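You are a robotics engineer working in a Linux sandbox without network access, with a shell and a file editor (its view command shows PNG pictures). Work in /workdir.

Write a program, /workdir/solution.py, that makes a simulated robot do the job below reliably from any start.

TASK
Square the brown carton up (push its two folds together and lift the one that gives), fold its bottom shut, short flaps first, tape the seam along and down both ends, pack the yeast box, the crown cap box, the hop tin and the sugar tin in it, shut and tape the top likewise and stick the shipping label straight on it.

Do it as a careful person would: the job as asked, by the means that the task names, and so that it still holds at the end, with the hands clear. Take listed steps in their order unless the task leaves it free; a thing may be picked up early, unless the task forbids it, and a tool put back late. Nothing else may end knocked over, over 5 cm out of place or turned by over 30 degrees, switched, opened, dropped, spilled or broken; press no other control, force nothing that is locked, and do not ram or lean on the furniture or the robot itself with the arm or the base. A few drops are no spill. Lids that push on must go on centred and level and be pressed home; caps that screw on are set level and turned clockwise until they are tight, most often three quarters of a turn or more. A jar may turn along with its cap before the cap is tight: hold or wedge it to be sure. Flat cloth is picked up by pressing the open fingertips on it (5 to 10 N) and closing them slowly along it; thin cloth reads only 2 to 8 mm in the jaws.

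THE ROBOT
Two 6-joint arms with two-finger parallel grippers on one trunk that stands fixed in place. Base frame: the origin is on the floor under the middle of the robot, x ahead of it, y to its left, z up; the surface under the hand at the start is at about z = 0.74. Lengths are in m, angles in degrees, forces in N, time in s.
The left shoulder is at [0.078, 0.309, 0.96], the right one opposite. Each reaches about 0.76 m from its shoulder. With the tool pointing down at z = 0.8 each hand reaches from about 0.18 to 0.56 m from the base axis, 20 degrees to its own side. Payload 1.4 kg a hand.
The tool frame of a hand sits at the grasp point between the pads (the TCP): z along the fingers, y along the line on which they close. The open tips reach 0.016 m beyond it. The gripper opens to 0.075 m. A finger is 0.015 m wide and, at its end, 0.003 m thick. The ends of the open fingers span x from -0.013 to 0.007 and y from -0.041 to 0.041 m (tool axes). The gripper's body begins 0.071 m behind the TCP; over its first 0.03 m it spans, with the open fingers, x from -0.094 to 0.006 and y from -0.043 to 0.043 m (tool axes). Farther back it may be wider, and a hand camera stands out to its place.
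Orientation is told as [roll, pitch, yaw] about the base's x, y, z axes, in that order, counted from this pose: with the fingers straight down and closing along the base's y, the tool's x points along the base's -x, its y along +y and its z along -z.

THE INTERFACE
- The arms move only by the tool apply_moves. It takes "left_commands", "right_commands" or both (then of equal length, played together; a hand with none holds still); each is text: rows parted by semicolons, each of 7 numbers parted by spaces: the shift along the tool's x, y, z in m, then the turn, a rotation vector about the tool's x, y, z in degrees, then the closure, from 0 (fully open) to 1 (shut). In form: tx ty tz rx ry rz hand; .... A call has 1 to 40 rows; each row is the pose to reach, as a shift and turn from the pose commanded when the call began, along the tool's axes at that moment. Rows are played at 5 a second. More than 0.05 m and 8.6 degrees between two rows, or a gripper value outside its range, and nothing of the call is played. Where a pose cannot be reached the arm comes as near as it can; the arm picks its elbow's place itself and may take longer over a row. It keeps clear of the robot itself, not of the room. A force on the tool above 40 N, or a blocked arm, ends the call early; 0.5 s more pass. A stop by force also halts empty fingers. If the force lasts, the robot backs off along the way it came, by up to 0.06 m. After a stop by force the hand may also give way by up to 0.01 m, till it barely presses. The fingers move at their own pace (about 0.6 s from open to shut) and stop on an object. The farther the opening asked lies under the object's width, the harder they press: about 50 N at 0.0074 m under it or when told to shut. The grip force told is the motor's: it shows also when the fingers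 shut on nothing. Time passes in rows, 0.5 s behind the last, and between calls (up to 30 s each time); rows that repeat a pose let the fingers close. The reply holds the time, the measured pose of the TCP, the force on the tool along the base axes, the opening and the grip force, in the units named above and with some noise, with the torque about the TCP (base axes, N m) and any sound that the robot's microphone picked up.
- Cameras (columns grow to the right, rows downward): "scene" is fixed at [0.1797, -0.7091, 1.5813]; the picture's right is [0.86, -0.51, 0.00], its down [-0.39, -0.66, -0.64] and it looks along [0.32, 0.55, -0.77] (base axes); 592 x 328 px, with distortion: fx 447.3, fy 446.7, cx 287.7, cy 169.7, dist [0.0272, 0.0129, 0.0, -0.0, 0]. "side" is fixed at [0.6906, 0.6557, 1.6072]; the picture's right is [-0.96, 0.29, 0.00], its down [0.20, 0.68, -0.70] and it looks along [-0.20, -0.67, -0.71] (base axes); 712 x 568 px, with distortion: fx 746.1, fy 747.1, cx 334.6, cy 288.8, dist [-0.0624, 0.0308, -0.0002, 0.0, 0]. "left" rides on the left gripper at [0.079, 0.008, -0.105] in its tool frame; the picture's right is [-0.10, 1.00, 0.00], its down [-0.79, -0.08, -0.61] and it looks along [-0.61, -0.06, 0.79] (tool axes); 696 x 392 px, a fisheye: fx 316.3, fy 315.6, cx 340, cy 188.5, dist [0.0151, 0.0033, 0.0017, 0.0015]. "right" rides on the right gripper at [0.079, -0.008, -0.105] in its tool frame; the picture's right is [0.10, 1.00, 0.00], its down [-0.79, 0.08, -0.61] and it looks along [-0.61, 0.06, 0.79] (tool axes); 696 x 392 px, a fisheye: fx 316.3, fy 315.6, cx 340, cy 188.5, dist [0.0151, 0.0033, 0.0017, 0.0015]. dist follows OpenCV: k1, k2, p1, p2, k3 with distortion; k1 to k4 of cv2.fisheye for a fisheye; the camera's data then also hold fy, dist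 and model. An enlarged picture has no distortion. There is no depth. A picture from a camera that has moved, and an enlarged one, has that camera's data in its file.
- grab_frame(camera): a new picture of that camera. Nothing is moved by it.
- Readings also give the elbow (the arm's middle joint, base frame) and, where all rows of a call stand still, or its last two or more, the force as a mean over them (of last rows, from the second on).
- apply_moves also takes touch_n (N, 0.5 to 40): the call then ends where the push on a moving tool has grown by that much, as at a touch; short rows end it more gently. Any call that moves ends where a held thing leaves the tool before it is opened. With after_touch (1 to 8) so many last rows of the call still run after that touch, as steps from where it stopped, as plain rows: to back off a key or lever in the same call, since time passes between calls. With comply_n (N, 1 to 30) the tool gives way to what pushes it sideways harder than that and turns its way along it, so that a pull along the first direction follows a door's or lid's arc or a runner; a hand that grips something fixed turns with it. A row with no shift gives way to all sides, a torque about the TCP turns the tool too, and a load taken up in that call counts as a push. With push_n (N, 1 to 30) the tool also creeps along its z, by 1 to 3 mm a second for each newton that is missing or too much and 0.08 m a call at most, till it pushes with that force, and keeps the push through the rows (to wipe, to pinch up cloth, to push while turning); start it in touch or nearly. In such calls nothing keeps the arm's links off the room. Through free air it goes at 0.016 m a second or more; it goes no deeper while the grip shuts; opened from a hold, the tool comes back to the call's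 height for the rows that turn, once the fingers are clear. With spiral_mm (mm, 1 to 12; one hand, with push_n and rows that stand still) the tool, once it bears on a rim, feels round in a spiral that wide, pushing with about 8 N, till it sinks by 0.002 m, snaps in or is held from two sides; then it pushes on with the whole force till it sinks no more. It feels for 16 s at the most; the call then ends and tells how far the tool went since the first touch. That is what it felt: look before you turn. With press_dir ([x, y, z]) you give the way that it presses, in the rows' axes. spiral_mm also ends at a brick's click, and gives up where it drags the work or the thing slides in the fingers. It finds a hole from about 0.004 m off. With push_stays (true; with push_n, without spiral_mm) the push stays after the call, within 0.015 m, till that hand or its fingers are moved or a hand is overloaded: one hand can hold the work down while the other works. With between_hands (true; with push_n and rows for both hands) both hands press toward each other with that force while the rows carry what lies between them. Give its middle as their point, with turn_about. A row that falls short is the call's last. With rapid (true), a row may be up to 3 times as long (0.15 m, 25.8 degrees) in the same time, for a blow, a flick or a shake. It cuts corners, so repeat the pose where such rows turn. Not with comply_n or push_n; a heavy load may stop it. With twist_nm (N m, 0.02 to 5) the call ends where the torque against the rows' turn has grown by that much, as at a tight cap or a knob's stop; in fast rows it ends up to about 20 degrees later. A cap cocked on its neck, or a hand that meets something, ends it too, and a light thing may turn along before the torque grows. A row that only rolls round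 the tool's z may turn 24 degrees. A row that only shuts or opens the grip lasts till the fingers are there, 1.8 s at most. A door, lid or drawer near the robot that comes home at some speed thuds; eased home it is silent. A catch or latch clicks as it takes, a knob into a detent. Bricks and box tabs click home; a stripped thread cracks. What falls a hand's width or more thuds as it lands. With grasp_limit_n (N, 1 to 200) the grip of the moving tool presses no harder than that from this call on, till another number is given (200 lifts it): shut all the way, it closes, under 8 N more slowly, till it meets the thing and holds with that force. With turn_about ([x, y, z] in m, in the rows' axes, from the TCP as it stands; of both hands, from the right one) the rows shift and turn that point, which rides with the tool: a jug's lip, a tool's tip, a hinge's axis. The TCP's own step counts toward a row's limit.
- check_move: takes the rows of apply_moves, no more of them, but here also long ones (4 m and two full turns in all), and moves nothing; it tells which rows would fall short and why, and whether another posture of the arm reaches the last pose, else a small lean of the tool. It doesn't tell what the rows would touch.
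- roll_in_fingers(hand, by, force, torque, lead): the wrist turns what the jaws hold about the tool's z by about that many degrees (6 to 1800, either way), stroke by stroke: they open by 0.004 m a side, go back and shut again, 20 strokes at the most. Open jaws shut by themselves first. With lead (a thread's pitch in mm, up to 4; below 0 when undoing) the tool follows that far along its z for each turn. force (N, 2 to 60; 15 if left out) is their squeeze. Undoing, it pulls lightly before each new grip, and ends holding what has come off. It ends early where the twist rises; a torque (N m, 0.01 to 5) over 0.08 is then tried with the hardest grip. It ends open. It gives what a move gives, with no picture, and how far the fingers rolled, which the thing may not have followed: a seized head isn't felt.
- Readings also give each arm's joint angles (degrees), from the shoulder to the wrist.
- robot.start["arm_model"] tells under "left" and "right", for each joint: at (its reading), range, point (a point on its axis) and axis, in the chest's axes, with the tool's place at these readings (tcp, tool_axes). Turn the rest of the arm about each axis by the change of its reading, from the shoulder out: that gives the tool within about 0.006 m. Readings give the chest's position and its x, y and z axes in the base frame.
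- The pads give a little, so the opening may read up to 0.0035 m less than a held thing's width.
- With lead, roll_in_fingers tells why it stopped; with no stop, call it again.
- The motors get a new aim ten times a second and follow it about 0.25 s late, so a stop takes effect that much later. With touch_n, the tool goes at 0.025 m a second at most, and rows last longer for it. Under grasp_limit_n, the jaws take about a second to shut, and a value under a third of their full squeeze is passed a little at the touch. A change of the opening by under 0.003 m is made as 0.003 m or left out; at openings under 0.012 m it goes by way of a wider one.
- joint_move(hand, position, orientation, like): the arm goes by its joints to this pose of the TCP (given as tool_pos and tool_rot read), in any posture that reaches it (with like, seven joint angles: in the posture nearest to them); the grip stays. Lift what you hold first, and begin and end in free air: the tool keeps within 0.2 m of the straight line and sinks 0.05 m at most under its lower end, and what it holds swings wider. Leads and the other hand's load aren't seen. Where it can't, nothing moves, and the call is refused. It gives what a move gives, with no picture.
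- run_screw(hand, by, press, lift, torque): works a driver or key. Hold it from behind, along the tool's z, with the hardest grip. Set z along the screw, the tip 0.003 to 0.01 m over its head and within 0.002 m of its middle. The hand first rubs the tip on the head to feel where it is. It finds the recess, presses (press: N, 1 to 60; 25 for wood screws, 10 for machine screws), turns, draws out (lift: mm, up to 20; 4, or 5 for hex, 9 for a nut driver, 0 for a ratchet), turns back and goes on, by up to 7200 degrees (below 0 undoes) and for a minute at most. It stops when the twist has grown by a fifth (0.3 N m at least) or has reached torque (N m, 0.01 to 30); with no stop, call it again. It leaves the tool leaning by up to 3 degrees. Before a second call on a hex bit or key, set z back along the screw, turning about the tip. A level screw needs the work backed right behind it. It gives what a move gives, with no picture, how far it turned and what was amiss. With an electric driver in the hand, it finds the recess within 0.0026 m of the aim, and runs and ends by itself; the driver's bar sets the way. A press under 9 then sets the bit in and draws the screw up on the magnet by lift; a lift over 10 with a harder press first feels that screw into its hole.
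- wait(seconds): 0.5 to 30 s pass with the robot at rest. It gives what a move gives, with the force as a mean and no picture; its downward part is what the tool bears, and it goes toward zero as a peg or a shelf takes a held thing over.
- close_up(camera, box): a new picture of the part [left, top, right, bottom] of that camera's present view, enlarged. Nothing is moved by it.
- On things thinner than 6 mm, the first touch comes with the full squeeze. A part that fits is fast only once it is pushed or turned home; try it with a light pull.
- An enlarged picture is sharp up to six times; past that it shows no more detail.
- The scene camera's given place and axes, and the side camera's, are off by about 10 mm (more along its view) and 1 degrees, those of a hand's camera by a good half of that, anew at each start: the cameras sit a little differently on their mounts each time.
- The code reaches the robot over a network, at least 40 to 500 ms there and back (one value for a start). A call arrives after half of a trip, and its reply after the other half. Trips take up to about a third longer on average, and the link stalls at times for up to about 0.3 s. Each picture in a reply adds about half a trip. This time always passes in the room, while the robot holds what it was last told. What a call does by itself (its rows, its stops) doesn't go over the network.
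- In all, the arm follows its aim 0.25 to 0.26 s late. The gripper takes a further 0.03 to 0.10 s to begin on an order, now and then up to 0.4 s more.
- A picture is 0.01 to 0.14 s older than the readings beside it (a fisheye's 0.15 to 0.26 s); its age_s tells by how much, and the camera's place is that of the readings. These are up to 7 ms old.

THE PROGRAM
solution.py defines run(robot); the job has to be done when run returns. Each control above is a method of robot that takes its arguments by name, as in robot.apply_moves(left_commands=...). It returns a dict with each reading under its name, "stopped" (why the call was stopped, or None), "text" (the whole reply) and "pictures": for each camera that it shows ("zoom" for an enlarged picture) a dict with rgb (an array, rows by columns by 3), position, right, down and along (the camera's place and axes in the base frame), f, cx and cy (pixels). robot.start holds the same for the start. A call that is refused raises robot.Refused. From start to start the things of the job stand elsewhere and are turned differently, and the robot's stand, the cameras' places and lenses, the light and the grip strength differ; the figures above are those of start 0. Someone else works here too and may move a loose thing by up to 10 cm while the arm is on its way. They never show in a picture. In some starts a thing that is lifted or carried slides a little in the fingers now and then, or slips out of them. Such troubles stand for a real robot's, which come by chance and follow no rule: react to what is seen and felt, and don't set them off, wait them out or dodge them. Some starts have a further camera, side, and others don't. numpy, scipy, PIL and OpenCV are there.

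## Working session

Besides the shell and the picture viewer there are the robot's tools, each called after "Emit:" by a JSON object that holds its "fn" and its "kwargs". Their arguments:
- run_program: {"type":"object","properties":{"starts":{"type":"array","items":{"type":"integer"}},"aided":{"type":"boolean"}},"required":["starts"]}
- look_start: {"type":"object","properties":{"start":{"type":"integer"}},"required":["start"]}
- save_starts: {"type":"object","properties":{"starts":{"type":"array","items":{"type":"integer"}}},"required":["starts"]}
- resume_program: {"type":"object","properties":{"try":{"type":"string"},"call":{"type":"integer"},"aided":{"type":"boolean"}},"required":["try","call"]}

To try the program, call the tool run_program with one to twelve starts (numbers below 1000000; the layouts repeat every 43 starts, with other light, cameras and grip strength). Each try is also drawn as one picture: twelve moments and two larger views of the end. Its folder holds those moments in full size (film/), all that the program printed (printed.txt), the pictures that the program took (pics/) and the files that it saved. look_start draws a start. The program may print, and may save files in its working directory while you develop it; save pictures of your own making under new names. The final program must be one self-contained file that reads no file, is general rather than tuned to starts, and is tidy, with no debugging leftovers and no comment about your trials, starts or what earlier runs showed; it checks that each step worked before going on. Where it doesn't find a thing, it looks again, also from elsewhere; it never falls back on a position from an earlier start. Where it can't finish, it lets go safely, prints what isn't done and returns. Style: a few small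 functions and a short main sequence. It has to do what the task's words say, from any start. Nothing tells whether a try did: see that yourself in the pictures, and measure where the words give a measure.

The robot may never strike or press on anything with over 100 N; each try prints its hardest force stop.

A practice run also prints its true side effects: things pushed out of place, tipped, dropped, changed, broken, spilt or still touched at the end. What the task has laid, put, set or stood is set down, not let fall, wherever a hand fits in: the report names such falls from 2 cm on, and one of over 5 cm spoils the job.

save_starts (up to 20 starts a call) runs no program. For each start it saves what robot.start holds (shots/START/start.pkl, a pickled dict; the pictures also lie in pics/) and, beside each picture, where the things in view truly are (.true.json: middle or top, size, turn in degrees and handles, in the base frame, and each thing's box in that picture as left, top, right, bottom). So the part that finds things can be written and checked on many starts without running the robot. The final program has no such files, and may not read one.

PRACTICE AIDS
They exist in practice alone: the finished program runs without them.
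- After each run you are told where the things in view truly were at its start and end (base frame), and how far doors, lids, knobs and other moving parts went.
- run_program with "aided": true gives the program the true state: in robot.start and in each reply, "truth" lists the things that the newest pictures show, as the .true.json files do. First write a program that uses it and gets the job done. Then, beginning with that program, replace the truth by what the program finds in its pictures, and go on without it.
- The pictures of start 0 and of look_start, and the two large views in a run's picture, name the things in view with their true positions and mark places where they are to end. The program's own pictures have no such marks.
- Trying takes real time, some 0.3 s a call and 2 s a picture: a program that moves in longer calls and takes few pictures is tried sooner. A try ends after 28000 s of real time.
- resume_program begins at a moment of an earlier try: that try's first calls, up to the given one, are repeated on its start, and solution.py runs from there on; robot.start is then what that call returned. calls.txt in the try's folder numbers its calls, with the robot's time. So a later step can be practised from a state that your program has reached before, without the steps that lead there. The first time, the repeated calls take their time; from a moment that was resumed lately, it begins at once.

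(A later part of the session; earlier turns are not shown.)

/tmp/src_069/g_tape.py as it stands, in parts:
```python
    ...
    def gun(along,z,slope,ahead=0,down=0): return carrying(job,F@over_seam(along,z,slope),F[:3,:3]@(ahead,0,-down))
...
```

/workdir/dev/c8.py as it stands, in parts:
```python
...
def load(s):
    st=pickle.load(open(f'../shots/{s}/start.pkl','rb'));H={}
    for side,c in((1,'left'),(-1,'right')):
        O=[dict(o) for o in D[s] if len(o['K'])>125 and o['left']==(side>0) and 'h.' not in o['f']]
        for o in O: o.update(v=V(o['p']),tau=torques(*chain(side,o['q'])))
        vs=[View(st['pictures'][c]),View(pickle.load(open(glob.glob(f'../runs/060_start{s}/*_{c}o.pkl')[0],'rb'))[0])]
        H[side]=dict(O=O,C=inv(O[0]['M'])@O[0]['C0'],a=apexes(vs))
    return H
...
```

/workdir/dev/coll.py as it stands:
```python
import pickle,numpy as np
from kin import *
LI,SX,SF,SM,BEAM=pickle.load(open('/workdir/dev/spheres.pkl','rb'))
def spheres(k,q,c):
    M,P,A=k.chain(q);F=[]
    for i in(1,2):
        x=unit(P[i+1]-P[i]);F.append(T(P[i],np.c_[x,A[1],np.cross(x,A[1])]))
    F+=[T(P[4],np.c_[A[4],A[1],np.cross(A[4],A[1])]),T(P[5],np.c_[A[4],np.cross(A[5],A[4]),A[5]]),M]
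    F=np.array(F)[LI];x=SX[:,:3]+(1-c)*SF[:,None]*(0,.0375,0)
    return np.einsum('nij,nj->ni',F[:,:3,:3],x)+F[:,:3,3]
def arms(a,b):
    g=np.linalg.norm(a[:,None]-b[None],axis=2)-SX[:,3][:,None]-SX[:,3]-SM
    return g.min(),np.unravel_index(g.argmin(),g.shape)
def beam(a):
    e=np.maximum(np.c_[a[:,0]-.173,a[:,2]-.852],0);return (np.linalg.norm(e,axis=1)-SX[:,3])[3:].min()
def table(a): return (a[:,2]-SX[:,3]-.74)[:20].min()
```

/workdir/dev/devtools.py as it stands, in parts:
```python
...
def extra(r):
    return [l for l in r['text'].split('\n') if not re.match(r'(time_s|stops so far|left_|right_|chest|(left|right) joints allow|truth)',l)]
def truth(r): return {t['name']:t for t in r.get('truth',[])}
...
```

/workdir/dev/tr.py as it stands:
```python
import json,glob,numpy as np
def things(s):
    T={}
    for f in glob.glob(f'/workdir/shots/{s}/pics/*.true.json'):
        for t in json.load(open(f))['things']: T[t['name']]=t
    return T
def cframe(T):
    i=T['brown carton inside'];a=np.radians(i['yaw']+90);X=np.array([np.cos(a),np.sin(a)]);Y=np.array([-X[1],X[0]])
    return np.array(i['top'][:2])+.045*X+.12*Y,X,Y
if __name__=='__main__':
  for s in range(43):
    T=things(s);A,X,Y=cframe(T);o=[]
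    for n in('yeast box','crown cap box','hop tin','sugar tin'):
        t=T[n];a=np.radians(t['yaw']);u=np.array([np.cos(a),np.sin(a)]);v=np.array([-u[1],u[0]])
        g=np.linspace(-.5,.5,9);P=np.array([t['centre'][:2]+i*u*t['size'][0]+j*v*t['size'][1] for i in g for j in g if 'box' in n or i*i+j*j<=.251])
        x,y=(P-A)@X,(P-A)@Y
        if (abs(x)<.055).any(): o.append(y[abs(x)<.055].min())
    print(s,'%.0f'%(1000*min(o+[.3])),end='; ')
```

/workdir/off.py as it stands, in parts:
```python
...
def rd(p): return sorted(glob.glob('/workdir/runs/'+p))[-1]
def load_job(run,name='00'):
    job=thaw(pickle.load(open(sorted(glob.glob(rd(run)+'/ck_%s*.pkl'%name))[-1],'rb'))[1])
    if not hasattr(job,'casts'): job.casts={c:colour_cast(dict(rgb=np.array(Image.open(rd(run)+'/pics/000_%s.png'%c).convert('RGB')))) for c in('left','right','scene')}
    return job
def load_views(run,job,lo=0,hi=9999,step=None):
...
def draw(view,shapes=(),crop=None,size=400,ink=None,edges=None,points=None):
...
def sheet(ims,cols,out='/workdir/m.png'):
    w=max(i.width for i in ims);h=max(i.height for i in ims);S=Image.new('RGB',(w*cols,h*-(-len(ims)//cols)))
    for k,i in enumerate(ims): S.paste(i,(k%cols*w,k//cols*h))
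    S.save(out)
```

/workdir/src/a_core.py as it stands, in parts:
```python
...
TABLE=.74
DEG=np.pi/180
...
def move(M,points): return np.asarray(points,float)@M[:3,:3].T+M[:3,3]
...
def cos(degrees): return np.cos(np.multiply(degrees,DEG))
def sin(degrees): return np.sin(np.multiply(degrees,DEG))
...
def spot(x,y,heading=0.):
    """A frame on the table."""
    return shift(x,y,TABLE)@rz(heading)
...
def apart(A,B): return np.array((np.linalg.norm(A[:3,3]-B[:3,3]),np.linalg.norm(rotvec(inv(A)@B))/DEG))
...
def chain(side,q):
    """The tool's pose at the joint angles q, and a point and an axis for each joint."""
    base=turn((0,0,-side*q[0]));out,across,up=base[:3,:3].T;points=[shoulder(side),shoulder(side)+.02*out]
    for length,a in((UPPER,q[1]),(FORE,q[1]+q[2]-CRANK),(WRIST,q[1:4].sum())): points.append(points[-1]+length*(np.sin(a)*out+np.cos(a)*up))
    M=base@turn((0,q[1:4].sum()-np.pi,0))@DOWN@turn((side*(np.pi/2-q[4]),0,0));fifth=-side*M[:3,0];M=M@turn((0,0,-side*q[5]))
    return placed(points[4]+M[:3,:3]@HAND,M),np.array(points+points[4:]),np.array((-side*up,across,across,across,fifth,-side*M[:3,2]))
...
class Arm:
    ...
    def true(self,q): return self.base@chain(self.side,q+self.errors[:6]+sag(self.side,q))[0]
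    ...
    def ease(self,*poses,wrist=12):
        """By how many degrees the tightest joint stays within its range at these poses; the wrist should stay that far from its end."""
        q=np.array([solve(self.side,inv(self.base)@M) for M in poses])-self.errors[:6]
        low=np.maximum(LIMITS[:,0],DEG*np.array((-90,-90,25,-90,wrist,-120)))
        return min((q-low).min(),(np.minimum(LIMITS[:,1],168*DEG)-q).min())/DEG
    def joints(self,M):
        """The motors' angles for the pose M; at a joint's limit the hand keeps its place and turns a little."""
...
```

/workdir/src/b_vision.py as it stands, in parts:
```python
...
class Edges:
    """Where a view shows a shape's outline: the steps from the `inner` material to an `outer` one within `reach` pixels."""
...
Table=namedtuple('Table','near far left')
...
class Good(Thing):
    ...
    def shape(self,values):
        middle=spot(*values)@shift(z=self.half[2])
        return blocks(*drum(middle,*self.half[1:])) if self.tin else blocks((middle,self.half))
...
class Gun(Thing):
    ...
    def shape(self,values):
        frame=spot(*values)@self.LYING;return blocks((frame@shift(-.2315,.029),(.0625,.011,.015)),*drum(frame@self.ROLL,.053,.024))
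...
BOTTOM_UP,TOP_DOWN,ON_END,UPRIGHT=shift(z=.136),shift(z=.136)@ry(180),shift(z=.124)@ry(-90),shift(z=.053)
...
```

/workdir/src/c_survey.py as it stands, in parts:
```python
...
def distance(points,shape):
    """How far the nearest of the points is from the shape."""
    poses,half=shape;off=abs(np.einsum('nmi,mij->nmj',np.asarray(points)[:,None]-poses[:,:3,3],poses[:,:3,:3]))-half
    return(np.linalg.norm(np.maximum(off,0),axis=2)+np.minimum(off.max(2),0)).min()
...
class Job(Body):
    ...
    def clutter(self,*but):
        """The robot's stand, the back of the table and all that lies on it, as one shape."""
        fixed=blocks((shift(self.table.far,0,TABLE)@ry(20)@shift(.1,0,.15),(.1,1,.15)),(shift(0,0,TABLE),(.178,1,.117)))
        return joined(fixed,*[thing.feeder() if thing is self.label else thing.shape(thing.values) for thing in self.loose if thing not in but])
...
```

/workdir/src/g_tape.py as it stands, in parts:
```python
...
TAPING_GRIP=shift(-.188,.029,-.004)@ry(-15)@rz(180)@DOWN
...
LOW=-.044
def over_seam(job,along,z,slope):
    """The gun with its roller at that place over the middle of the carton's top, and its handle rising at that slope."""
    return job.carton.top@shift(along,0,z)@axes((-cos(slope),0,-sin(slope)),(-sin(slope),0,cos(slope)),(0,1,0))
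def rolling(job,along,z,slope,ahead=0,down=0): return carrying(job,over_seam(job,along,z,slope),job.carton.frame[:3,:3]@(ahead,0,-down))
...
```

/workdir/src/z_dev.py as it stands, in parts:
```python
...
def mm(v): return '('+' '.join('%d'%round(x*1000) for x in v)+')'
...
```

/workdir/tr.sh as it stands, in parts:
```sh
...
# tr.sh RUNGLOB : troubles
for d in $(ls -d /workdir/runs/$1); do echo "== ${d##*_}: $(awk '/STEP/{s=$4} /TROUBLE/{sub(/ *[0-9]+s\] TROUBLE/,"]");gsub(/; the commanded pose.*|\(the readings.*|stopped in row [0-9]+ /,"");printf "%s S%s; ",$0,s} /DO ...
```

```bash
cd /workdir && cat dry.py stubs.py
```

```text
"""kinematic dry run of solution.py: python3 dry.py START[,START..|all] [v] [look]"""
import sys,pickle,os,re,numpy as np
sys.path.insert(0,'/workdir/dev')
import tr
LI,SX,SF,SM,BEAM=pickle.load(open('/workdir/dev/spheres.pkl','rb'))
os.makedirs('/tmp/dry',exist_ok=True);os.chdir('/tmp/dry')
SRC=compile(open('/workdir/solution.py').read(),'/workdir/solution.py','exec')
ALL=pickle.load(open('/workdir/layouts.pkl','rb'))
def one(start):
    open('log.txt','w').close();N={'__name__':'sol'};exec(SRC,N);Dev=N['Dev'];Dev.dry=True
    chain,solve,inv,shift,turn,DEG,unit,spot,move,apart=(N[k] for k in 'chain solve inv shift turn DEG unit spot move apart'.split())
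    st=pickle.load(open(f'/workdir/shots/{start}/start.pkl','rb'));W=ALL[start];out={}
    def warn(kind,value,*more):
        k=('%d%s'%(Dev.i,Dev.step[:6]),kind)
        if k not in out or value<out[k][0]: out[k]=(value,'#%d'%(Dev.n+1),*more)
    def spheres(side,q,c):
        M,P,A=chain(side,q);F=[];T=lambda p,R:np.r_[np.c_[R,p],[[0,0,0,1]]]
        for i in(1,2):
            x=unit(P[i+1]-P[i]);F.append(T(P[i],np.c_[x,A[1],np.cross(x,A[1])]))
        F+=[T(P[4],np.c_[A[4],A[1],np.cross(A[4],A[1])]),T(P[5],np.c_[A[4],np.cross(A[5],A[4]),A[5]]),M]
        F=np.array(F)[LI];x=SX[:,:3]+(1-c)*SF[:,None]*(0,.0375,0)
        return np.einsum('nij,nj->ni',F[:,:3,:3],x)+F[:,:3,3]
    class Fake:
        class Refused(Exception): pass
        start=st;t=0
        def __init__(s): s.m={n:[N['Arm'](n,k,st).reading,0] for n,k in(('left',1),('right',-1))}
        def reply(s):
            r=dict(text='',stopped=None,time_s=s.t)
            for n,(M,g) in s.m.items():
                q=solve(1 if n=='left' else -1,M)
                r.update({n+'_tool_pos':M[:3,3],n+'_tool_rot':N['Rotation'].from_matrix((M@N['DOWN'])[:3,:3]).as_euler('xyz',degrees=True),n+'_joint angles':np.insert(q/DEG,2,0),n+'_contact_force':[0,0,0],n+'_finger_gap':max(.003,.075*(1-g))})
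            return r
        def apply_moves(s,**kw):
            Q={};TR={n:[s.m[n][0]] for n in s.m}
            for n,side in(('left',1),('right',-1)):
                c,g=s.m[n];Q[n]=[spheres(side,solve(side,c),g)];was=c
                for x in kw.get(n+'_commands','').split(';'):
                    if not x: continue
                    x=np.array(x.split(),float);M=c@shift(*x[:3])@turn(x[3:6]*DEG);q=solve(side,M);d=apart(was,M);was=M
                    if d[0]>.05 or d[1]>8.6: warn(n+' ROW TOO LONG',-1,d)
                    e=np.minimum(q-N['LIMITS'][:,0],N['LIMITS'][:,1]-q)/DEG
                    if e.min()<0: warn(n+' limit',round(e.min()),'j%d'%(e.argmin()+1))
                    if apart(chain(side,q)[0],M)[0]>.002: warn(n+' TOO FAR',-1)
                    Q[n].append(spheres(side,q,x[6]));TR[n].append(M);s.m[n]=[M,x[6]]
            rows=max(map(len,Q.values()))-1
            for i in range(1,rows+1):
                P={n:Q[n][min(i,len(Q[n])-1)] for n in Q}
                g=np.linalg.norm(P['left'][:,None]-P['right'][None],axis=2)-SX[:,3][:,None]-SX[:,3]-SM
                if g.min()<.015: warn('arms',round(g.min()*1000),i,tuple(map(int,np.unravel_index(g.argmin(),g.shape))))
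                for n,a in P.items():
                    if len(Q[n])==1: continue
                    bb=(np.linalg.norm(np.maximum(np.c_[a[:,0]-.173,a[:,2]-.852],0),axis=1)-SX[:,3])[3:];b=bb.min();t=(a[:,2]-SX[:,3]-.74)[:20].min()
                    if b<.01: warn(n+' beam',round(b*1000),i,int(bb.argmin())+3,a[bb.argmin()+3].round(3))
                    if t<.008: warn(n+' table',round(t*1000),i)
                    for name,(poses,half) in N['obstacles'](Dev.job,W).items():
                        d=np.abs(np.einsum('nmi,mij->nmj',a[:,None]-poses[:,:3,3],poses[:,:3,:3]))-half
                        d=(np.linalg.norm(np.maximum(d,0),axis=2)+np.minimum(d.max(2),0)-SX[:,3:4])[SF==0]
                        if d.min()<.002: warn(n+' '+name,round(d.min()*1000),i,tuple(map(int,np.unravel_index(d.argmin(),d.shape))))
                if Dev.job.gun.grip is not None:
                    G=Dev.job.right.true(solve(-1,TR['right'][min(i,len(TR['right'])-1)]))@inv(Dev.job.gun.grip);pts=move(G,[(-.104+.053*np.cos(a),.056+.053*np.sin(a),z) for a in np.arange(0,6.3,.5) for z in(-.024,.024)]+[(-.294,.029,0),(-.25,.029,0)])
                    for name,shape in N['obstacles'](Dev.job,W).items():
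                        d=N['distance'](pts,shape)
                        if d<.01: warn('gun-'+name,round(d*1000),i)
                    g=(np.linalg.norm(P['left'][:,None]-pts[None],axis=2)-SX[:,3:4]).min()
                    if g<.01: warn('gun-left',round(g*1000),i)
            s.t+=rows/5+.7;return s.reply()
        def wait(s,seconds): s.t+=seconds;return s.reply()
        def joint_move(s,hand,position,orientation,like=None):
            s.m[hand][0]=shift(*position)@turn(N['Rotation'].from_euler('xyz',orientation,degrees=True).as_rotvec())@N['DOWN'];s.t+=2;return s.reply()
        def grab_frame(s,camera): s.t+=.4;return dict(text='',pictures={camera:st['pictures'][camera]})
    joints=N['Arm'].joints;order=N['Arm'].order
    def checked(arm,M):
        d=apart(arm.true(joints(arm,M)),M)
        if d[0]>.002 or d[1]>3: warn(arm.name+' clamp',-round(d[1]),'%dmm'%(d[0]*1000),M[:3,3].round(2),(joints(arm,M)/DEG).round().astype(int))
        return order(arm,M)
    N['Arm'].order=checked
    exec(open('/workdir/stubs.py').read(),dict(N=N,W=W,warn=warn,np=np,LOOK='look' in sys.argv))
    f=Fake()
    try: N['run'](f)
    except Exception as e:
        if 'v' in sys.argv: raise
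        warn('CRASH',repr(e))
    print('start %d: %d calls %.0f s'%(start,Dev.n,f.t),'' if 'v' in sys.argv else '| '.join('%s %s %s'%(*k,v[0]) for k,v in out.items()))
    if 'v' in sys.argv:
        for k,v in out.items(): print('  ',*k,*v)
if __name__=='__main__':
    import warnings;warnings.simplefilter('ignore')
    for s in range(43) if sys.argv[1]=='all' else map(int,sys.argv[1].split(',')): one(s)
N['need']=lambda c,w:c or not any(k in str(w) for k in('no room','no way')) or warn(w,-1)
def obstacles(job,W):
    if not job.table or N['Dev'].i<1: return {}
    o={'card':tuple(a[:1] for a in job.clutter()),'feeder':job.label.feeder()}
    if job.carton.stance is not N['FLAT'] and 'fold_' not in N['Dev'].step: o['carton']=job.carton.shape(job.carton.values)
    if job.gun.grip is None: o['gun']=job.gun.shape(job.gun.values)
    o.update({g.name:g.shape(g.values) for g in job.goods if g in job.loose})
    return o
N['obstacles']=obstacles
if not LOOK:
    class V:
        def __init__(s,picture,cast,pose,arm=None,q=None): s.pose,s.arm,s.q=pose,arm,q
        def see(s,c,p): return np.zeros(len(p))
    N['View']=V
    def calibrate(job,views,carton): carton.values=np.r_[W['flat'],2,0,0,0,0];return 1
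    def find(thing,views,table=None):
        if thing.values is None: thing.values=np.array(W[thing.name.replace('tape ','')],float)
        return True
    N['Thing'].find=find;N.update(calibrate=calibrate,table_edges=lambda v:N['Table'](*np.subtract(W['edges'],.01)))
    grip=N['Body'].grip
    def fake_grip(job,arm,limit=200):
        grip(job,arm,limit);return .051 if limit==20 else .02 if N['Dev'].step in('tape_seam','return_gun') else .008
    N['Body'].grip=fake_grip
    rake=N['rake']
    def counted(job,good): warn('rake '+good.name,1);rake(job,good)
    N['rake']=counted
    store=N['store']
    def stored(job,good):
        store(job,good);warn('store '+good.name[:5],'%d,%d,%d'%(*good.values[:2]*100,good.values[2]))
    if 'v' in __import__('sys').argv: N['store']=stored
    N['regard_gun']=lambda job:0
    N['tape_seen']=(lambda f:lambda job:f(job) or True)(N['tape_seen'])
    N['label_turn']=(lambda it:lambda job,place:next(it))(iter([None,0,0,0]))
```

```bash
cd /workdir && for d in runs/070_* runs/069_*; do grep -B1 -E 'roller \(1[45][0-9] ' $d/log.txt | grep play | sed -E 's/.*R (\([^)]*\)).*q\(([0-9]+) .*\)( right hand out)?.*/\1 \2\3/' | cut -c1-24| tr '\n' ';'; echo " ${d##*/}"; done 2>/dev/null | head -20
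cat > /tmp/q1.py <<'E'
from off import *
job=load_job('070_start68','11');job.gun.grip=TAPING_GRIP;c=job.carton;a=job.right
for near in(.15,):
  job.table=Table(near,near+.46,.5);card=tuple(p[:1] for p in job.clutter())
  for x,y,h in[(.405,.03,165),(.425,.03,165),(.435,.03,165),(.415,.03,160),(.415,.03,155),(.425,.03,155),(.425,.05,155),(.425,.01,155),(.425,.03,150),(.425,.01,150),(.415,.01,150)]:
    out=[]
    for st in(BOTTOM_UP,UPRIGHT):
      c.stance=st;c.values[:3]=x,y,h
      qn=a.joints(rolling(job,.15,-.012,35))/DEG;qf=a.joints(rolling(job,-.165,LOW,85))/DEG
      way=[(-.165,0,85),(-.16,LOW,85),(-.137,LOW,85,8),(-.137,0,85,8),(-.142,.025,80),(-.06,.012,80,1,8),(.03,.012,55,1,8),(.11,.012,40,1,8),(.15,-.012,35),(.137,LOW,35,-9),(.137,LOW,60,-8),(.18,.04,55)]
      e=[a.ease(rolling(job,*p)) for p in way]
      G=over_seam(job,-.165,LOW,85);pts=move(G,[(-.104+.053*np.cos(t),.056+.053*np.sin(t),z) for t in np.arange(0,6.3,.5) for z in(-.024,.024)])
      out.append('q1 %.0f wrist %s bend %.0f ease %.0f@%d card %d'%(qn[0],mm(chain(-1,qn*DEG)[1][4]),qf[2],min(e),np.argmin(e),1000*distance(pts,card)))
    print(x,y,h,' | '.join(out))
E
python3 /tmp/q1.py 2>&1 || PYTHONPATH=/workdir python3 /tmp/q1.py
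```

```text
(126 67 1048) 93;(138 96 966) 94; 070_start46
(137 100 1050) 96;(131 103 968) 98;(126 104 972) 99; 070_start49
 070_start50
(124 105 1049) 98;(119 110 980) 99;(124 112 965) 98; 070_start56
(139 103 1048) 92; 070_start63
(123 98 1047) 99;(123 93 1047) 99;(128 104 990) 99;(122 97 990) 100;(127 104 991) 99;(124 104 990) 100;(131 109 991) 98; 070_start67
(125 88 1047) 100;(126 95 991) 101;(131 101 988) 100;(133 106 991) 99;(135 106 987) 99;(137 107 988) 99; 070_start68
 070_start70
(127 86 1048) 97;(128 104 962) 98;(124 107 969) 99; 070_start74
(135 106 1076) 100;(137 109 1077) 99;(141 112 1078) 99;(136 105 1076) 100;(137 107 1077) 100; 070_start75
(113 93 1048) 100;(125 104 1046) 98;(125 91 964) 98; 070_start79
(124 100 1049) 98;(126 110 965) 99; 070_start85
(121 91 1047) 100;(121 98 964) 100; 069_start43
 069_start46
(122 107 1048) 98; 069_start56
(145 113 1048) 92; 069_start63
(152 103 1052) 90;(156 102 968) 89; 069_start71
 069_start75
(144 112 1047) 94;(146 104 964) 95; 069_start78
(116 103 1049) 100; 069_start85
0.405 0.03 165 q1 100 wrist (10 -16 1128) bend 67 ease 18@3 card 30 | q1 100 wrist (7 -13 1043) bend 83 ease 18@3 card 1
0.425 0.03 165 q1 96 wrist (30 -16 1128) bend 58 ease 17@0 card 11 | q1 96 wrist (27 -13 1043) bend 75 ease 18@3 card -16
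0.435 0.03 165 q1 94 wrist (40 -16 1128) bend 53 ease 9@0 card 2 | q1 94 wrist (38 -12 1043) bend 71 ease 17@3 card -26
0.415 0.03 160 q1 98 wrist (17 18 1128) bend 72 ease 22@3 card 25 | q1 98 wrist (15 21 1044) bend 87 ease 22@3 card -3
0.415 0.03 155 q1 97 wrist (17 51 1129) bend 79 ease 27@3 card 31 | q1 97 wrist (15 54 1045) bend 94 ease 27@3 card 3
0.425 0.03 155 q1 95 wrist (27 51 1129) bend 76 ease 26@3 card 22 | q1 96 wrist (25 54 1045) bend 91 ease 26@3 card -6
0.425 0.05 155 q1 95 wrist (27 70 1131) bend 74 ease 29@3 card 22 | q1 95 wrist (25 74 1046) bend 89 ease 29@3 card -6
0.425 0.01 155 q1 96 wrist (27 31 1128) bend 77 ease 24@3 card 22 | q1 96 wrist (25 34 1044) bend 92 ease 24@3 card -6
0.425 0.03 150 q1 94 wrist (30 84 1131) bend 83 ease 25@9 card 30 | q1 95 wrist (28 87 1046) bend 97 ease 24@9 card 1
0.425 0.01 150 q1 95 wrist (30 64 1129) bend 84 ease 24@9 card 30 | q1 95 wrist (28 68 1045) bend 98 ease 24@9 card 1
0.415 0.01 150 q1 96 wrist (20 64 1129) bend 87 ease 23@9 card 39 | q1 96 wrist (18 68 1045) bend 101 ease 23@9 card 11
```

```bash
cd /workdir && sed -n '/STEP 9/,$p' runs/070_start63/log.txt | grep -v CHECK | sed -E 's/  */ /g; s/ [0-9]+s\]/]/; s/; the commanded.*//; s/\(the readings.*//' | awk -F'[][]' '$2>=362 && $2<=380' | cut -c1-230; grep -h inside runs/070_*/log.txt | awk '{k=$4$5; a[k]=a[k]" "$NF} END{for(k in a) print k,a[k]}'; grep -h 'label at' runs/070_*/log.txt | cut -d']' -f2- | tr '\n' ';' | cut -c1-900
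```

```text
[362] play 3 {'grasp_limit_n': 200} L (331 21 813) e(1 0 1) 0deg F(0 0 0) g66.2 q(52 37 92 45 89 -41)
[363] play 8 L (363 4 990) e(1 -1 1) 0deg F(2 -3 1) g66.2 q(47 33 56 78 82 -45)
[364] play 3 L (366 89 983) e(-1 -1 -2) 1deg F(3 -3 2) g75.0 q(38 21 76 74 83 -54)
[365] inside hop tin 0.058
[365] True
[366] play 7 L (291 261 1070) e(1 1 0) 0deg F(1 0 1) g75.0 q(0 -31 109 66 64 -62) R (291 -259 1070) e(1 1 -1) 0deg F(0 0 1) g75.0 q(1 -26 108 67 65 -57)
[369] find carton [0.86] 0.86 (359 19) (88 87 -13 2 -13 7) moved (-4 0) ERR (-2 -1) 1 btf-12 bw92 ftf-15 lbf90 lw88 rw88
[369] grip sugar tin (0, 0, 0)
[370] play 14 L (514 466 848) e(4 0 6) 2deg F(-15 -5 -2) g75.0 q(-19 61 41 71 90 -20)
[371] find sugar tin [0.04] 0.48 (539 476) (0) moved (25 10) ERR (33 9) -27 
[371] grip sugar tin (105, 0, 0)
[372] play 17 L (568 486 843) e(0 0 0) 0deg F(-4 -1 -4) g75.0 q(-22 69 26 67 90 11) stopped in row 7 (left hand): the force on the tool passed its limit at 40 N 
[372] TROUBLE stopped in row 7 (left hand): the force on the tool passed its limit at 40 N 
[373] snap s373_pack_trouble btf-12 bw92 ftf-15 lw88 rbf90 rw88
[375] play 4 {'grasp_limit_n': 200} L (546 477 819) e(-12 -5 -13) 4deg F(5 2 -1) g75.0 q(-22 69 32 68 90 11) R (292 -260 1069) e(0 0 0) 0deg F(-1 1 -1) g75.0 q(1 -26 108 67 65 -58)
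[376] play 4 L (554 480 845) e(0 0 0) 0deg F(-4 -2 -2) g75.0 q(-22 68 28 70 90 11) R (278 -272 1110) e(0 0 0) 0deg F(2 -2 3) g75.0 q(-3 -24 97 78 63 -61) stopped in row 4 (left hand): the force on the tool passed its limit at 40 N
[376] TROUBLE stopped in row 4 (left hand): the force on the tool passed its limit at 40 N 
[377] snap s377_pack_trouble btf-12 ftf-15 lbf90 lw88 rbf90 rw88
[379] play 4 {'grasp_limit_n': 200} L (543 476 837) e(-5 -2 0) 1deg F(-17 -7 -4) g75.0 q(-22 68 30 70 90 11) R (278 -272 1110) e(0 0 0) 0deg F(0 0 1) g75.0 q(-3 -24 97 78 63 -61)
[380] play 4 L (543 477 826) e(0 0 0) 0deg F(-1 0 0) g75.0 q(-22 69 30 70 90 11) R (277 -273 1111) e(0 0 0) 0deg F(0 1 0) g75.0 q(-3 -24 96 79 63 -62) stopped in row 2 (left hand): the force on the tool passed its limit at 40 N 
[380] TROUBLE stopped in row 2 (left hand): the force on the tool passed its limit at 40 N 
crowncap  0.064 0.118 0.106 0.125 0.113 0.127 0.118 0.122 0.100
yeastbox  0.052 0.043 0.031 0.041 0.045 0.048 0.030 0.041 0.054
sugartin  0.022 0.043 0.042 0.031 0.027 0.038 0.037 0.049
hoptin  0.062 0.062 0.057 0.058 0.052 0.050 0.054 0.051 0.000 0.059
 label at [0. 0. 0.] 0.0; label at [0. 0. 0.] 0.0; label at [0. 0. 0.] 0.0; label at [0. 0. 0.] 0.0; label at [0. 0. 0.] 0.0; label at [0. 0. 0.] 0.0; label at [ 0.008 -0.005 -0.858] 0.950920245398773; label at [0. 0. 0.] 0.0; label at [0.001 0.002 0.117] 0.9271523178807947; label at [0. 0. 0.] 0.0; label at [ 0.002 -0.002  0.721] 0.9166666666666666; label at [0. 0. 0.] 0.0; label at [0.008 0.004 0.004] 0.9411764705882353;
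```

```bash
cd /workdir && ls runs/070_start63/ | grep -E '^s3[5-9]|^v3[56]' | tr '\n' ' '; cat mont.py
```

```text
s373_pack_trouble.jpg s377_pack_trouble.jpg s381_pack_trouble.jpg s385_pack_trouble.jpg v350_left.pkl v350_left.png v352_left.pkl v352_left.png v353_right.pkl v353_right.png v354_scene.pkl v354_scene.png v356_left.pkl v356_left.png v365_left.pkl v365_left.png v367_left.pkl v367_left.png v368_right.pkl v368_right.png v369_scene.pkl v369_scene.png import sys
from PIL import Image,ImageDraw
def mont(files,cols=3,w=600,out='/workdir/m.png',label=True):
    ims=[Image.open(f).convert('RGB') for f in files]
    ims=[i.resize((int(i.width*k),int(i.height*k)),Image.LANCZOS) for i in ims for k in [min(w/i.width,.8*w/i.height)]]
    hs=[max(i.height for i in ims[a:a+cols]) for a in range(0,len(ims),cols)]
    W=Image.new('RGB',(w*cols,sum(hs)))
    for k,(i,f) in enumerate(zip(ims,files)):
        if label: ImageDraw.Draw(i).text((3,3),f.split('/')[-1],fill='yellow')
        W.paste(i,((k%cols)*w,sum(hs[:k//cols])))
    W.save(out)
if __name__=='__main__':
    mont(sys.argv[3:],int(sys.argv[1]),int(sys.argv[2]))
```

```bash
cd /workdir && grep -h 'sugar' runs/070_start63/log.txt | cut -c1-150 | head; cat > /tmp/a.py <<'E'
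from off import *
job=load_job('070_start63','08');v,=load_views('070_start63',job,371,371);g=job.goods[3]
print(g.values,v.truth.get('sugar tin'))
s=g.shape(g.values);c=np.r_[g.values[:2],.76]
sheet([draw(v,[s],(c,.09),330),draw(v,[],(c,.09),330,'thing'),draw(v,[],(c,.09),330,'table'),draw(v,[],(c,.09),330,'yellow')],4)
E
PYTHONPATH=/workdir python3 /tmp/a.py
```

```text
[25 20s]   find sugar tin [0.82] 0.82 (530 259) (0) moved False ERR (1 -1) -27 
[36 48s] grip sugar tin (0, 0, 0)
[38 51s]   find sugar tin [0.84] 0.84 (535 257) (0) moved (5 -2) ERR (7 -2) -27 
[44 62s]   find sugar tin [0.85] 0.85 (513 466) (0) moved (3 1) ERR (8 0) -27 
[369 659s] grip sugar tin (0, 0, 0)
[371 664s]   find sugar tin [0.04] 0.48 (539 476) (0) moved (25 10) ERR (33 9) -27 
[371 664s] grip sugar tin (105, 0, 0)
[404 697s]   find sugar tin [0.94] 0.94 (507 466) (0) moved (-32 -10) ERR (1 -1) -27 
[407 697s] grip sugar tin (0, 0, 0)
[409 703s]   find sugar tin [0.15] 0.59 (530 470) (0) moved (23 4) ERR (24 3) -27 Traceback (most recent call last):
  File "/tmp/a.py", line 1, in <module>
    from off import *
  File "/workdir/off.py", line 5, in <module>
    exec(''.join(open(f).read()+'\n' for f in sorted(glob.glob('/workdir/src/[a-z]_*.py')))+'STATE=None;STOP=None;SNAPS=0\n',globals())
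    ~~~~^^^^^^^^^^^^^^^^^^^^^^^^^^^^^^^^^^^^^^^^^^^^^^^^^^^^^^^^^^^^^^^^^^^^^^^^^^^^^^^^^^^^^^^^^^^^^^^^^^^^^^^^^^^^^^^^^^^^^^^^^^^^^^^
  File "<string>", line 5, in <module>
ModuleNotFoundError: No module named 'cv2'
```

View /workdir/m.png

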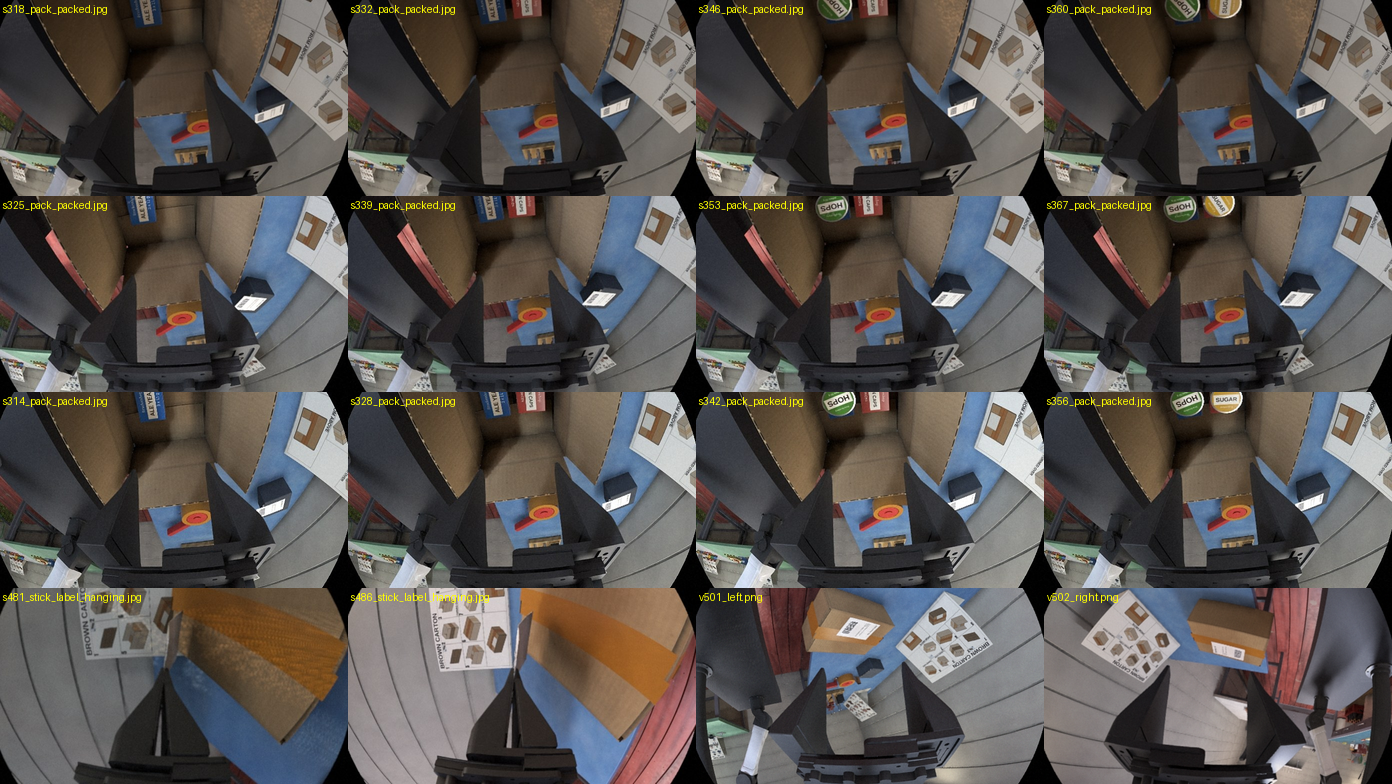

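```bash
cd /workdir && python3 - < /tmp/a.py
```

```text
[ 0.513  0.466 -0.   ] {'name': 'sugar tin', 'centre': [0.512, 0.468, 0.759], 'size': [0.05, 0.05, 0.038], 'yaw': -153.0, 'tilt': 0, 'foot_top_z': [0.74, 0.778]}
```

View /workdir/m.png

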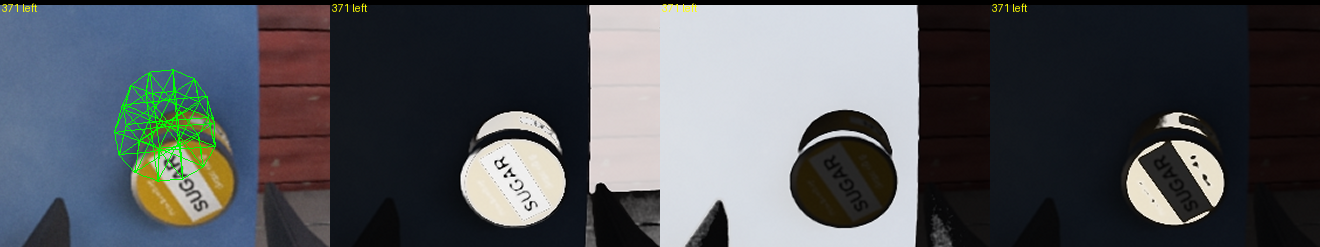

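```bash
cd /workdir && cat > /tmp/a.py <<'E'
from off import *
job=load_job('070_start63','08')
for n in(38,44,371,409):
    v,=load_views('070_start63',job,n,n);p=v.extra['p']
    print(n,v.q/DEG,mm(job.left.true(v.q)[:3,3]),mm(v.tools[0][:3,3]),apart(job.left.true(v.q),v.tools[0]),p.get('age_s'))
print(job.left.errors[:6]/DEG,job.left.errors[6:9],job.left.errors[12:15])
E
python3 - < /tmp/a.py; grep -E '^\[(43|408) ' runs/070_start63/log.txt | cut -c1-200; grep -n '' runs/070_start63/calls.txt | sed -n '370,371p' | cut -c1-300
```

```text
38 [ 4.305 58.42  49.261 69.029 89.626  4.605] (520 259 836) (519 259 836) [0.001 0.152] 0.189
44 [-19.565  61.258  43.061  70.942  90.342 -19.114] (506 464 839) (506 465 839) [0.001 0.085] 0.175
371 [-19.362  60.935  41.207  71.458  90.196 -19.527] (513 465 849) (514 466 848) [0.002 0.397] 0.2
409 [-19.679  59.275  46.136  69.648  90.209 -19.669] (502 464 842) (502 464 841) [0.    0.043] 0.197
[ 0.036  0.128  0.667  4.603 -0.13  -0.155] [ 0.003 -0.003  0.006] [ 0.017 -0.003 -0.006]
[43 62s]   play 5 {'grasp_limit_n': 200} L (506 465 839) e(-1 -1 -4) 0deg F(-8 -3 -1) g75.0 q(-20 61 43 71 90 -19)
[408 703s]   play 14  L (502 464 841) e(-1 -2 -2) 0deg F(-11 -5 -1) g75.0 q(-20 59 46 70 90 -20)
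370:370 663.6 s apply_moves
371:371 663.7 s grab_frame
```

```bash
cd /workdir && cat > /tmp/a.py <<'E'
from off import *
job=load_job('070_start63','08');g=job.goods[3];ims=[]
edge=np.array([(x,job.table.left,TABLE) for x in np.arange(.29,.75,.01)]+[(job.table.near,y,TABLE) for y in np.arange(0,.52,.01)])
for n in(44,371,409):
    v,=load_views('070_start63',job,n,n);print(v.truth['sugar tin']['centre'])
    ims.append(draw(v,[g.shape(g.values)],None,460,points=edge))
sheet(ims,3)
E
python3 - < /tmp/a.py
```

```text
[0.512, 0.468, 0.759]
[0.512, 0.468, 0.759]
[0.512, 0.468, 0.759]
```

View /workdir/m.png

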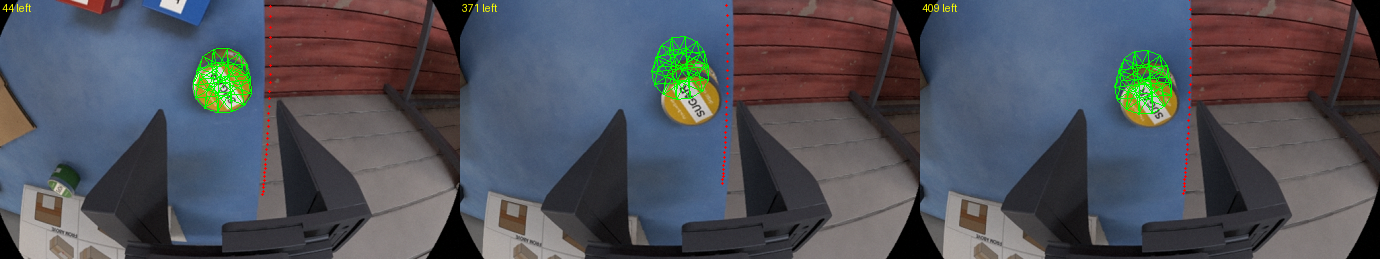

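```bash
cd /workdir && f(){ grep -v CHECK runs/$1/log.txt | sed -E 's/  */ /g; s/; the commanded.*//; s/\(the readings.*//' | awk -F'[][ ]' -v a=$2 -v b=$3 '$2>=a && $2<=b' | grep -E "${4:-.}" | cut -c1-${5:-200}; }; declare -f f > fn.sh; f 070_start67 196 206 'find|play'; f 070_start85 192 202 'find|play'; f 070_start85 250 258 'find|play';  f 070_start85 596 640 'find tape|left the|TROU'
```

```text
[196 363s] find carton [0.83] 0.83 (406 25) (164 91 53 94 54 96) moved (0 0) ERR (-1 2) -1 bbf53 bw92 fbf53 lbf96 lw88 rbf96
[199 370s] play 13 R (402 -625 867) e(2 -2 4) 1deg F(0 -1 1) g60.1 q(-50 32 90 33 63 -47)
[200 370s] find tape gun [0.59] 0.65 (584 -653) (-5) moved (-8 -16) ERR (-9 -16) -10 
[201 372s] play 5 R (397 -607 865) e(0 -1 2) 1deg F(0 0 0) g60.1 q(-48 27 100 24 68 -35)
[202 372s] find tape gun [0.56] 0.69 (597 -633) (5) moved (13 20) ERR (4 4) -0 
[203 374s] play 5 R (405 -620 864) e(0 0 2) 0deg F(-1 1 1) g60.1 q(-49 32 91 32 64 -46)
[204 374s] find tape gun [0.62] 0.56 (584 -653) (-6) moved (-13 -21) ERR (-9 -17) -11 
[205 376s] play 5 R (398 -605 865) e(0 0 2) 0deg F(0 1 0) g60.1 q(-47 26 101 23 68 -34)
[206 376s] find tape gun [0.58] 0.69 (596 -634) (5) moved (12 20) ERR (3 3) -0 
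[192 322s] play 13 R (402 -622 867) e(1 1 5) 1deg F(-1 1 1) g60.0 q(-50 33 90 33 62 -48)
[193 322s] find tape gun [0.45] 0.58 (601 -618) (12) moved (9 18) ERR (8 17) 7 
[194 324s] play 4 R (409 -628 866) e(0 1 3) 0deg F(0 1 0) g60.0 q(-50 38 82 41 60 -56)
[195 324s] find tape gun [0.45, 0.45, 0.33, 0.45, 0.39, 0.37, 0.18] 0.00 0 moved 0 
[198 324s] find tape gun [0.41] 0.46 (593 -633) (5) moved (-8 -15) ERR (-1 1) -0 
[199 327s] play 4 R (402 -622 866) e(1 -1 3) 0deg F(2 -1 1) g60.0 q(-50 33 90 34 62 -48)
[200 327s] find tape gun [0.46] 0.56 (602 -617) (12) moved (9 16) ERR (8 17) 7 
[201 329s] play 4 R (411 -630 866) e(1 -2 4) 0deg F(0 0 0) g60.0 q(-50 38 82 40 60 -56)
[202 329s] find tape gun [0.43] 0.35 (600 -641) (-1) moved (-2 -25) ERR (7 -7) -6 
[250 379s] find carton [0.78] 0.78 (409 26) (164 92 53 94 53 94) moved (0 0) ERR (1 2) -1 bbf53 bw92 fbf53 lbf96 lw88 rbf96
[250 379s] find tape gun [0.9] 0.90 (593 -636) (5) moved (-12 -20) 
[250 379s] find label [0.89] 0.89 (693 -415) (21) moved (0 0) ERR (3 1) -0 
[250 379s] find yeast box [0.77] 0.77 (417 316) (1) moved (-1 0) ERR (1 1) 1 
[250 379s] find crown cap box [0.57] 0.58 (297 315) (0) moved (0 0) ERR (1 0) 1 
[250 379s] find hop tin [0.73] 0.73 (372 224) (90) moved (0 0) ERR (1 0) 74 
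[250 379s] find sugar tin [0.88] 0.88 (280 225) (0) moved (0 0) ERR (2 1) 47 
[251 384s] play 13 R (402 -622 868) e(2 0 5) 1deg F(3 -5 0) g60.0 q(-50 33 90 34 62 -48)
[252 384s] find tape gun [0.47] 0.57 (601 -619) (12) moved (8 17) ERR (7 16) 7 
[253 386s] play 4 R (409 -630 865) e(0 -1 2) 0deg F(5 -6 1) g60.0 q(-50 37 82 40 60 -56)
[254 386s] find tape gun [0.49] 0.56 (603 -605) (18) moved (2 14) ERR (10 29) 13 
[255 388s] play 4 R (414 -636 868) e(1 0 5) 0deg F(0 0 0) g60.0 q(-50 42 74 48 58 -63)
[256 388s] find tape gun [0.44] 0.46 (608 -596) (21) moved (5 9) ERR (15 38) 16 
[257 391s] play 8 R (427 -641 802) e(7 -5 39) 3deg F(-4 1 12) g60.0 q(-51 49 78 36 56 -65)
[258 392s] play 3 {'grasp_limit_n': 200} R (432 -638 801) e(13 -1 39) 4deg F(-3 2 11) g0.0 q(-50 49 78 36 54 -65)
[596 953s] find tape gun [0.58] 0.58 (527 -405) (47) moved (2 15) ERR (0 16) 5 
[598 955s] find tape gun [0.55] 0.47 (524 -392) (52) moved (-3 13) ERR (-3 29) 10 
[600 957s] find tape gun [0.55] 0.55 (519 -393) (55) moved (-5 -1) ERR (-8 28) 13 
[604 966s] play 7 R (455 -663 813) e(0 0 0) 0deg F(1 -1 2) g0.0 q(-50 55 64 43 55 -68) stopped in row 7 (right hand): the held thing left the tool
[604 966s] TROUBLE stopped in row 7 (right hand): the held thing left the tool
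[624 986s] find tape gun [0.0] 0.91 (629 -679) (15) moved (110 -286) 
[626 992s] find tape gun [0.4] 0.47 (624 -694) (5) moved (-5 -15) ERR (-5 -17) -10 
[628 995s] find tape gun [0.36] 0.58 (634 -671) (15) moved (10 23) ERR (5 6) 0 
[630 997s] find tape gun [0.47] 0.48 (636 -655) (23) moved (2 16) ERR (6 22) 8 
[632 999s] find tape gun [0.45, 0.37, 0.42, 0.34, 0.18, 0.39, 0.19] 0.00 0 moved 0 
[635 999s] find tape gun [0.51, 0.51, 0.46, 0.52, 0.49, 0.41, 0.5] 0.00 0 moved 0 
[635 999s] TROUBLE the tape gun was not found again
```

```bash
cd /workdir && cat > /tmp/a.py <<'E'
from off import *
ims=[]
for run,ns in(('070_start67',(200,202)),('070_start85',(193,596))):
  job=load_job(run,'05');g=job.gun
  for n in ns:
    v,=load_views(run,job,n,n);t=v.truth['red tape gun'];val=np.r_[move(spot(*t['centre'][:2],t['yaw']),(.141,-.046,0))[:2]+pickle.load(open(sorted(glob.glob(rd(run)+'/ck_05*'))[-1],'rb'))[4],t['yaw']]
    s=g.shape(val);c=move(spot(*val),(-.17,.04,.03));ims+=[draw(v,[],(c,.17),340,edges=Edges(v,s,'gun',('table',),7)),draw(v,[s],(c,.17),340,'gun')]
sheet(ims,4)
E
python3 - < /tmp/a.py
```

```text
(no output)
```

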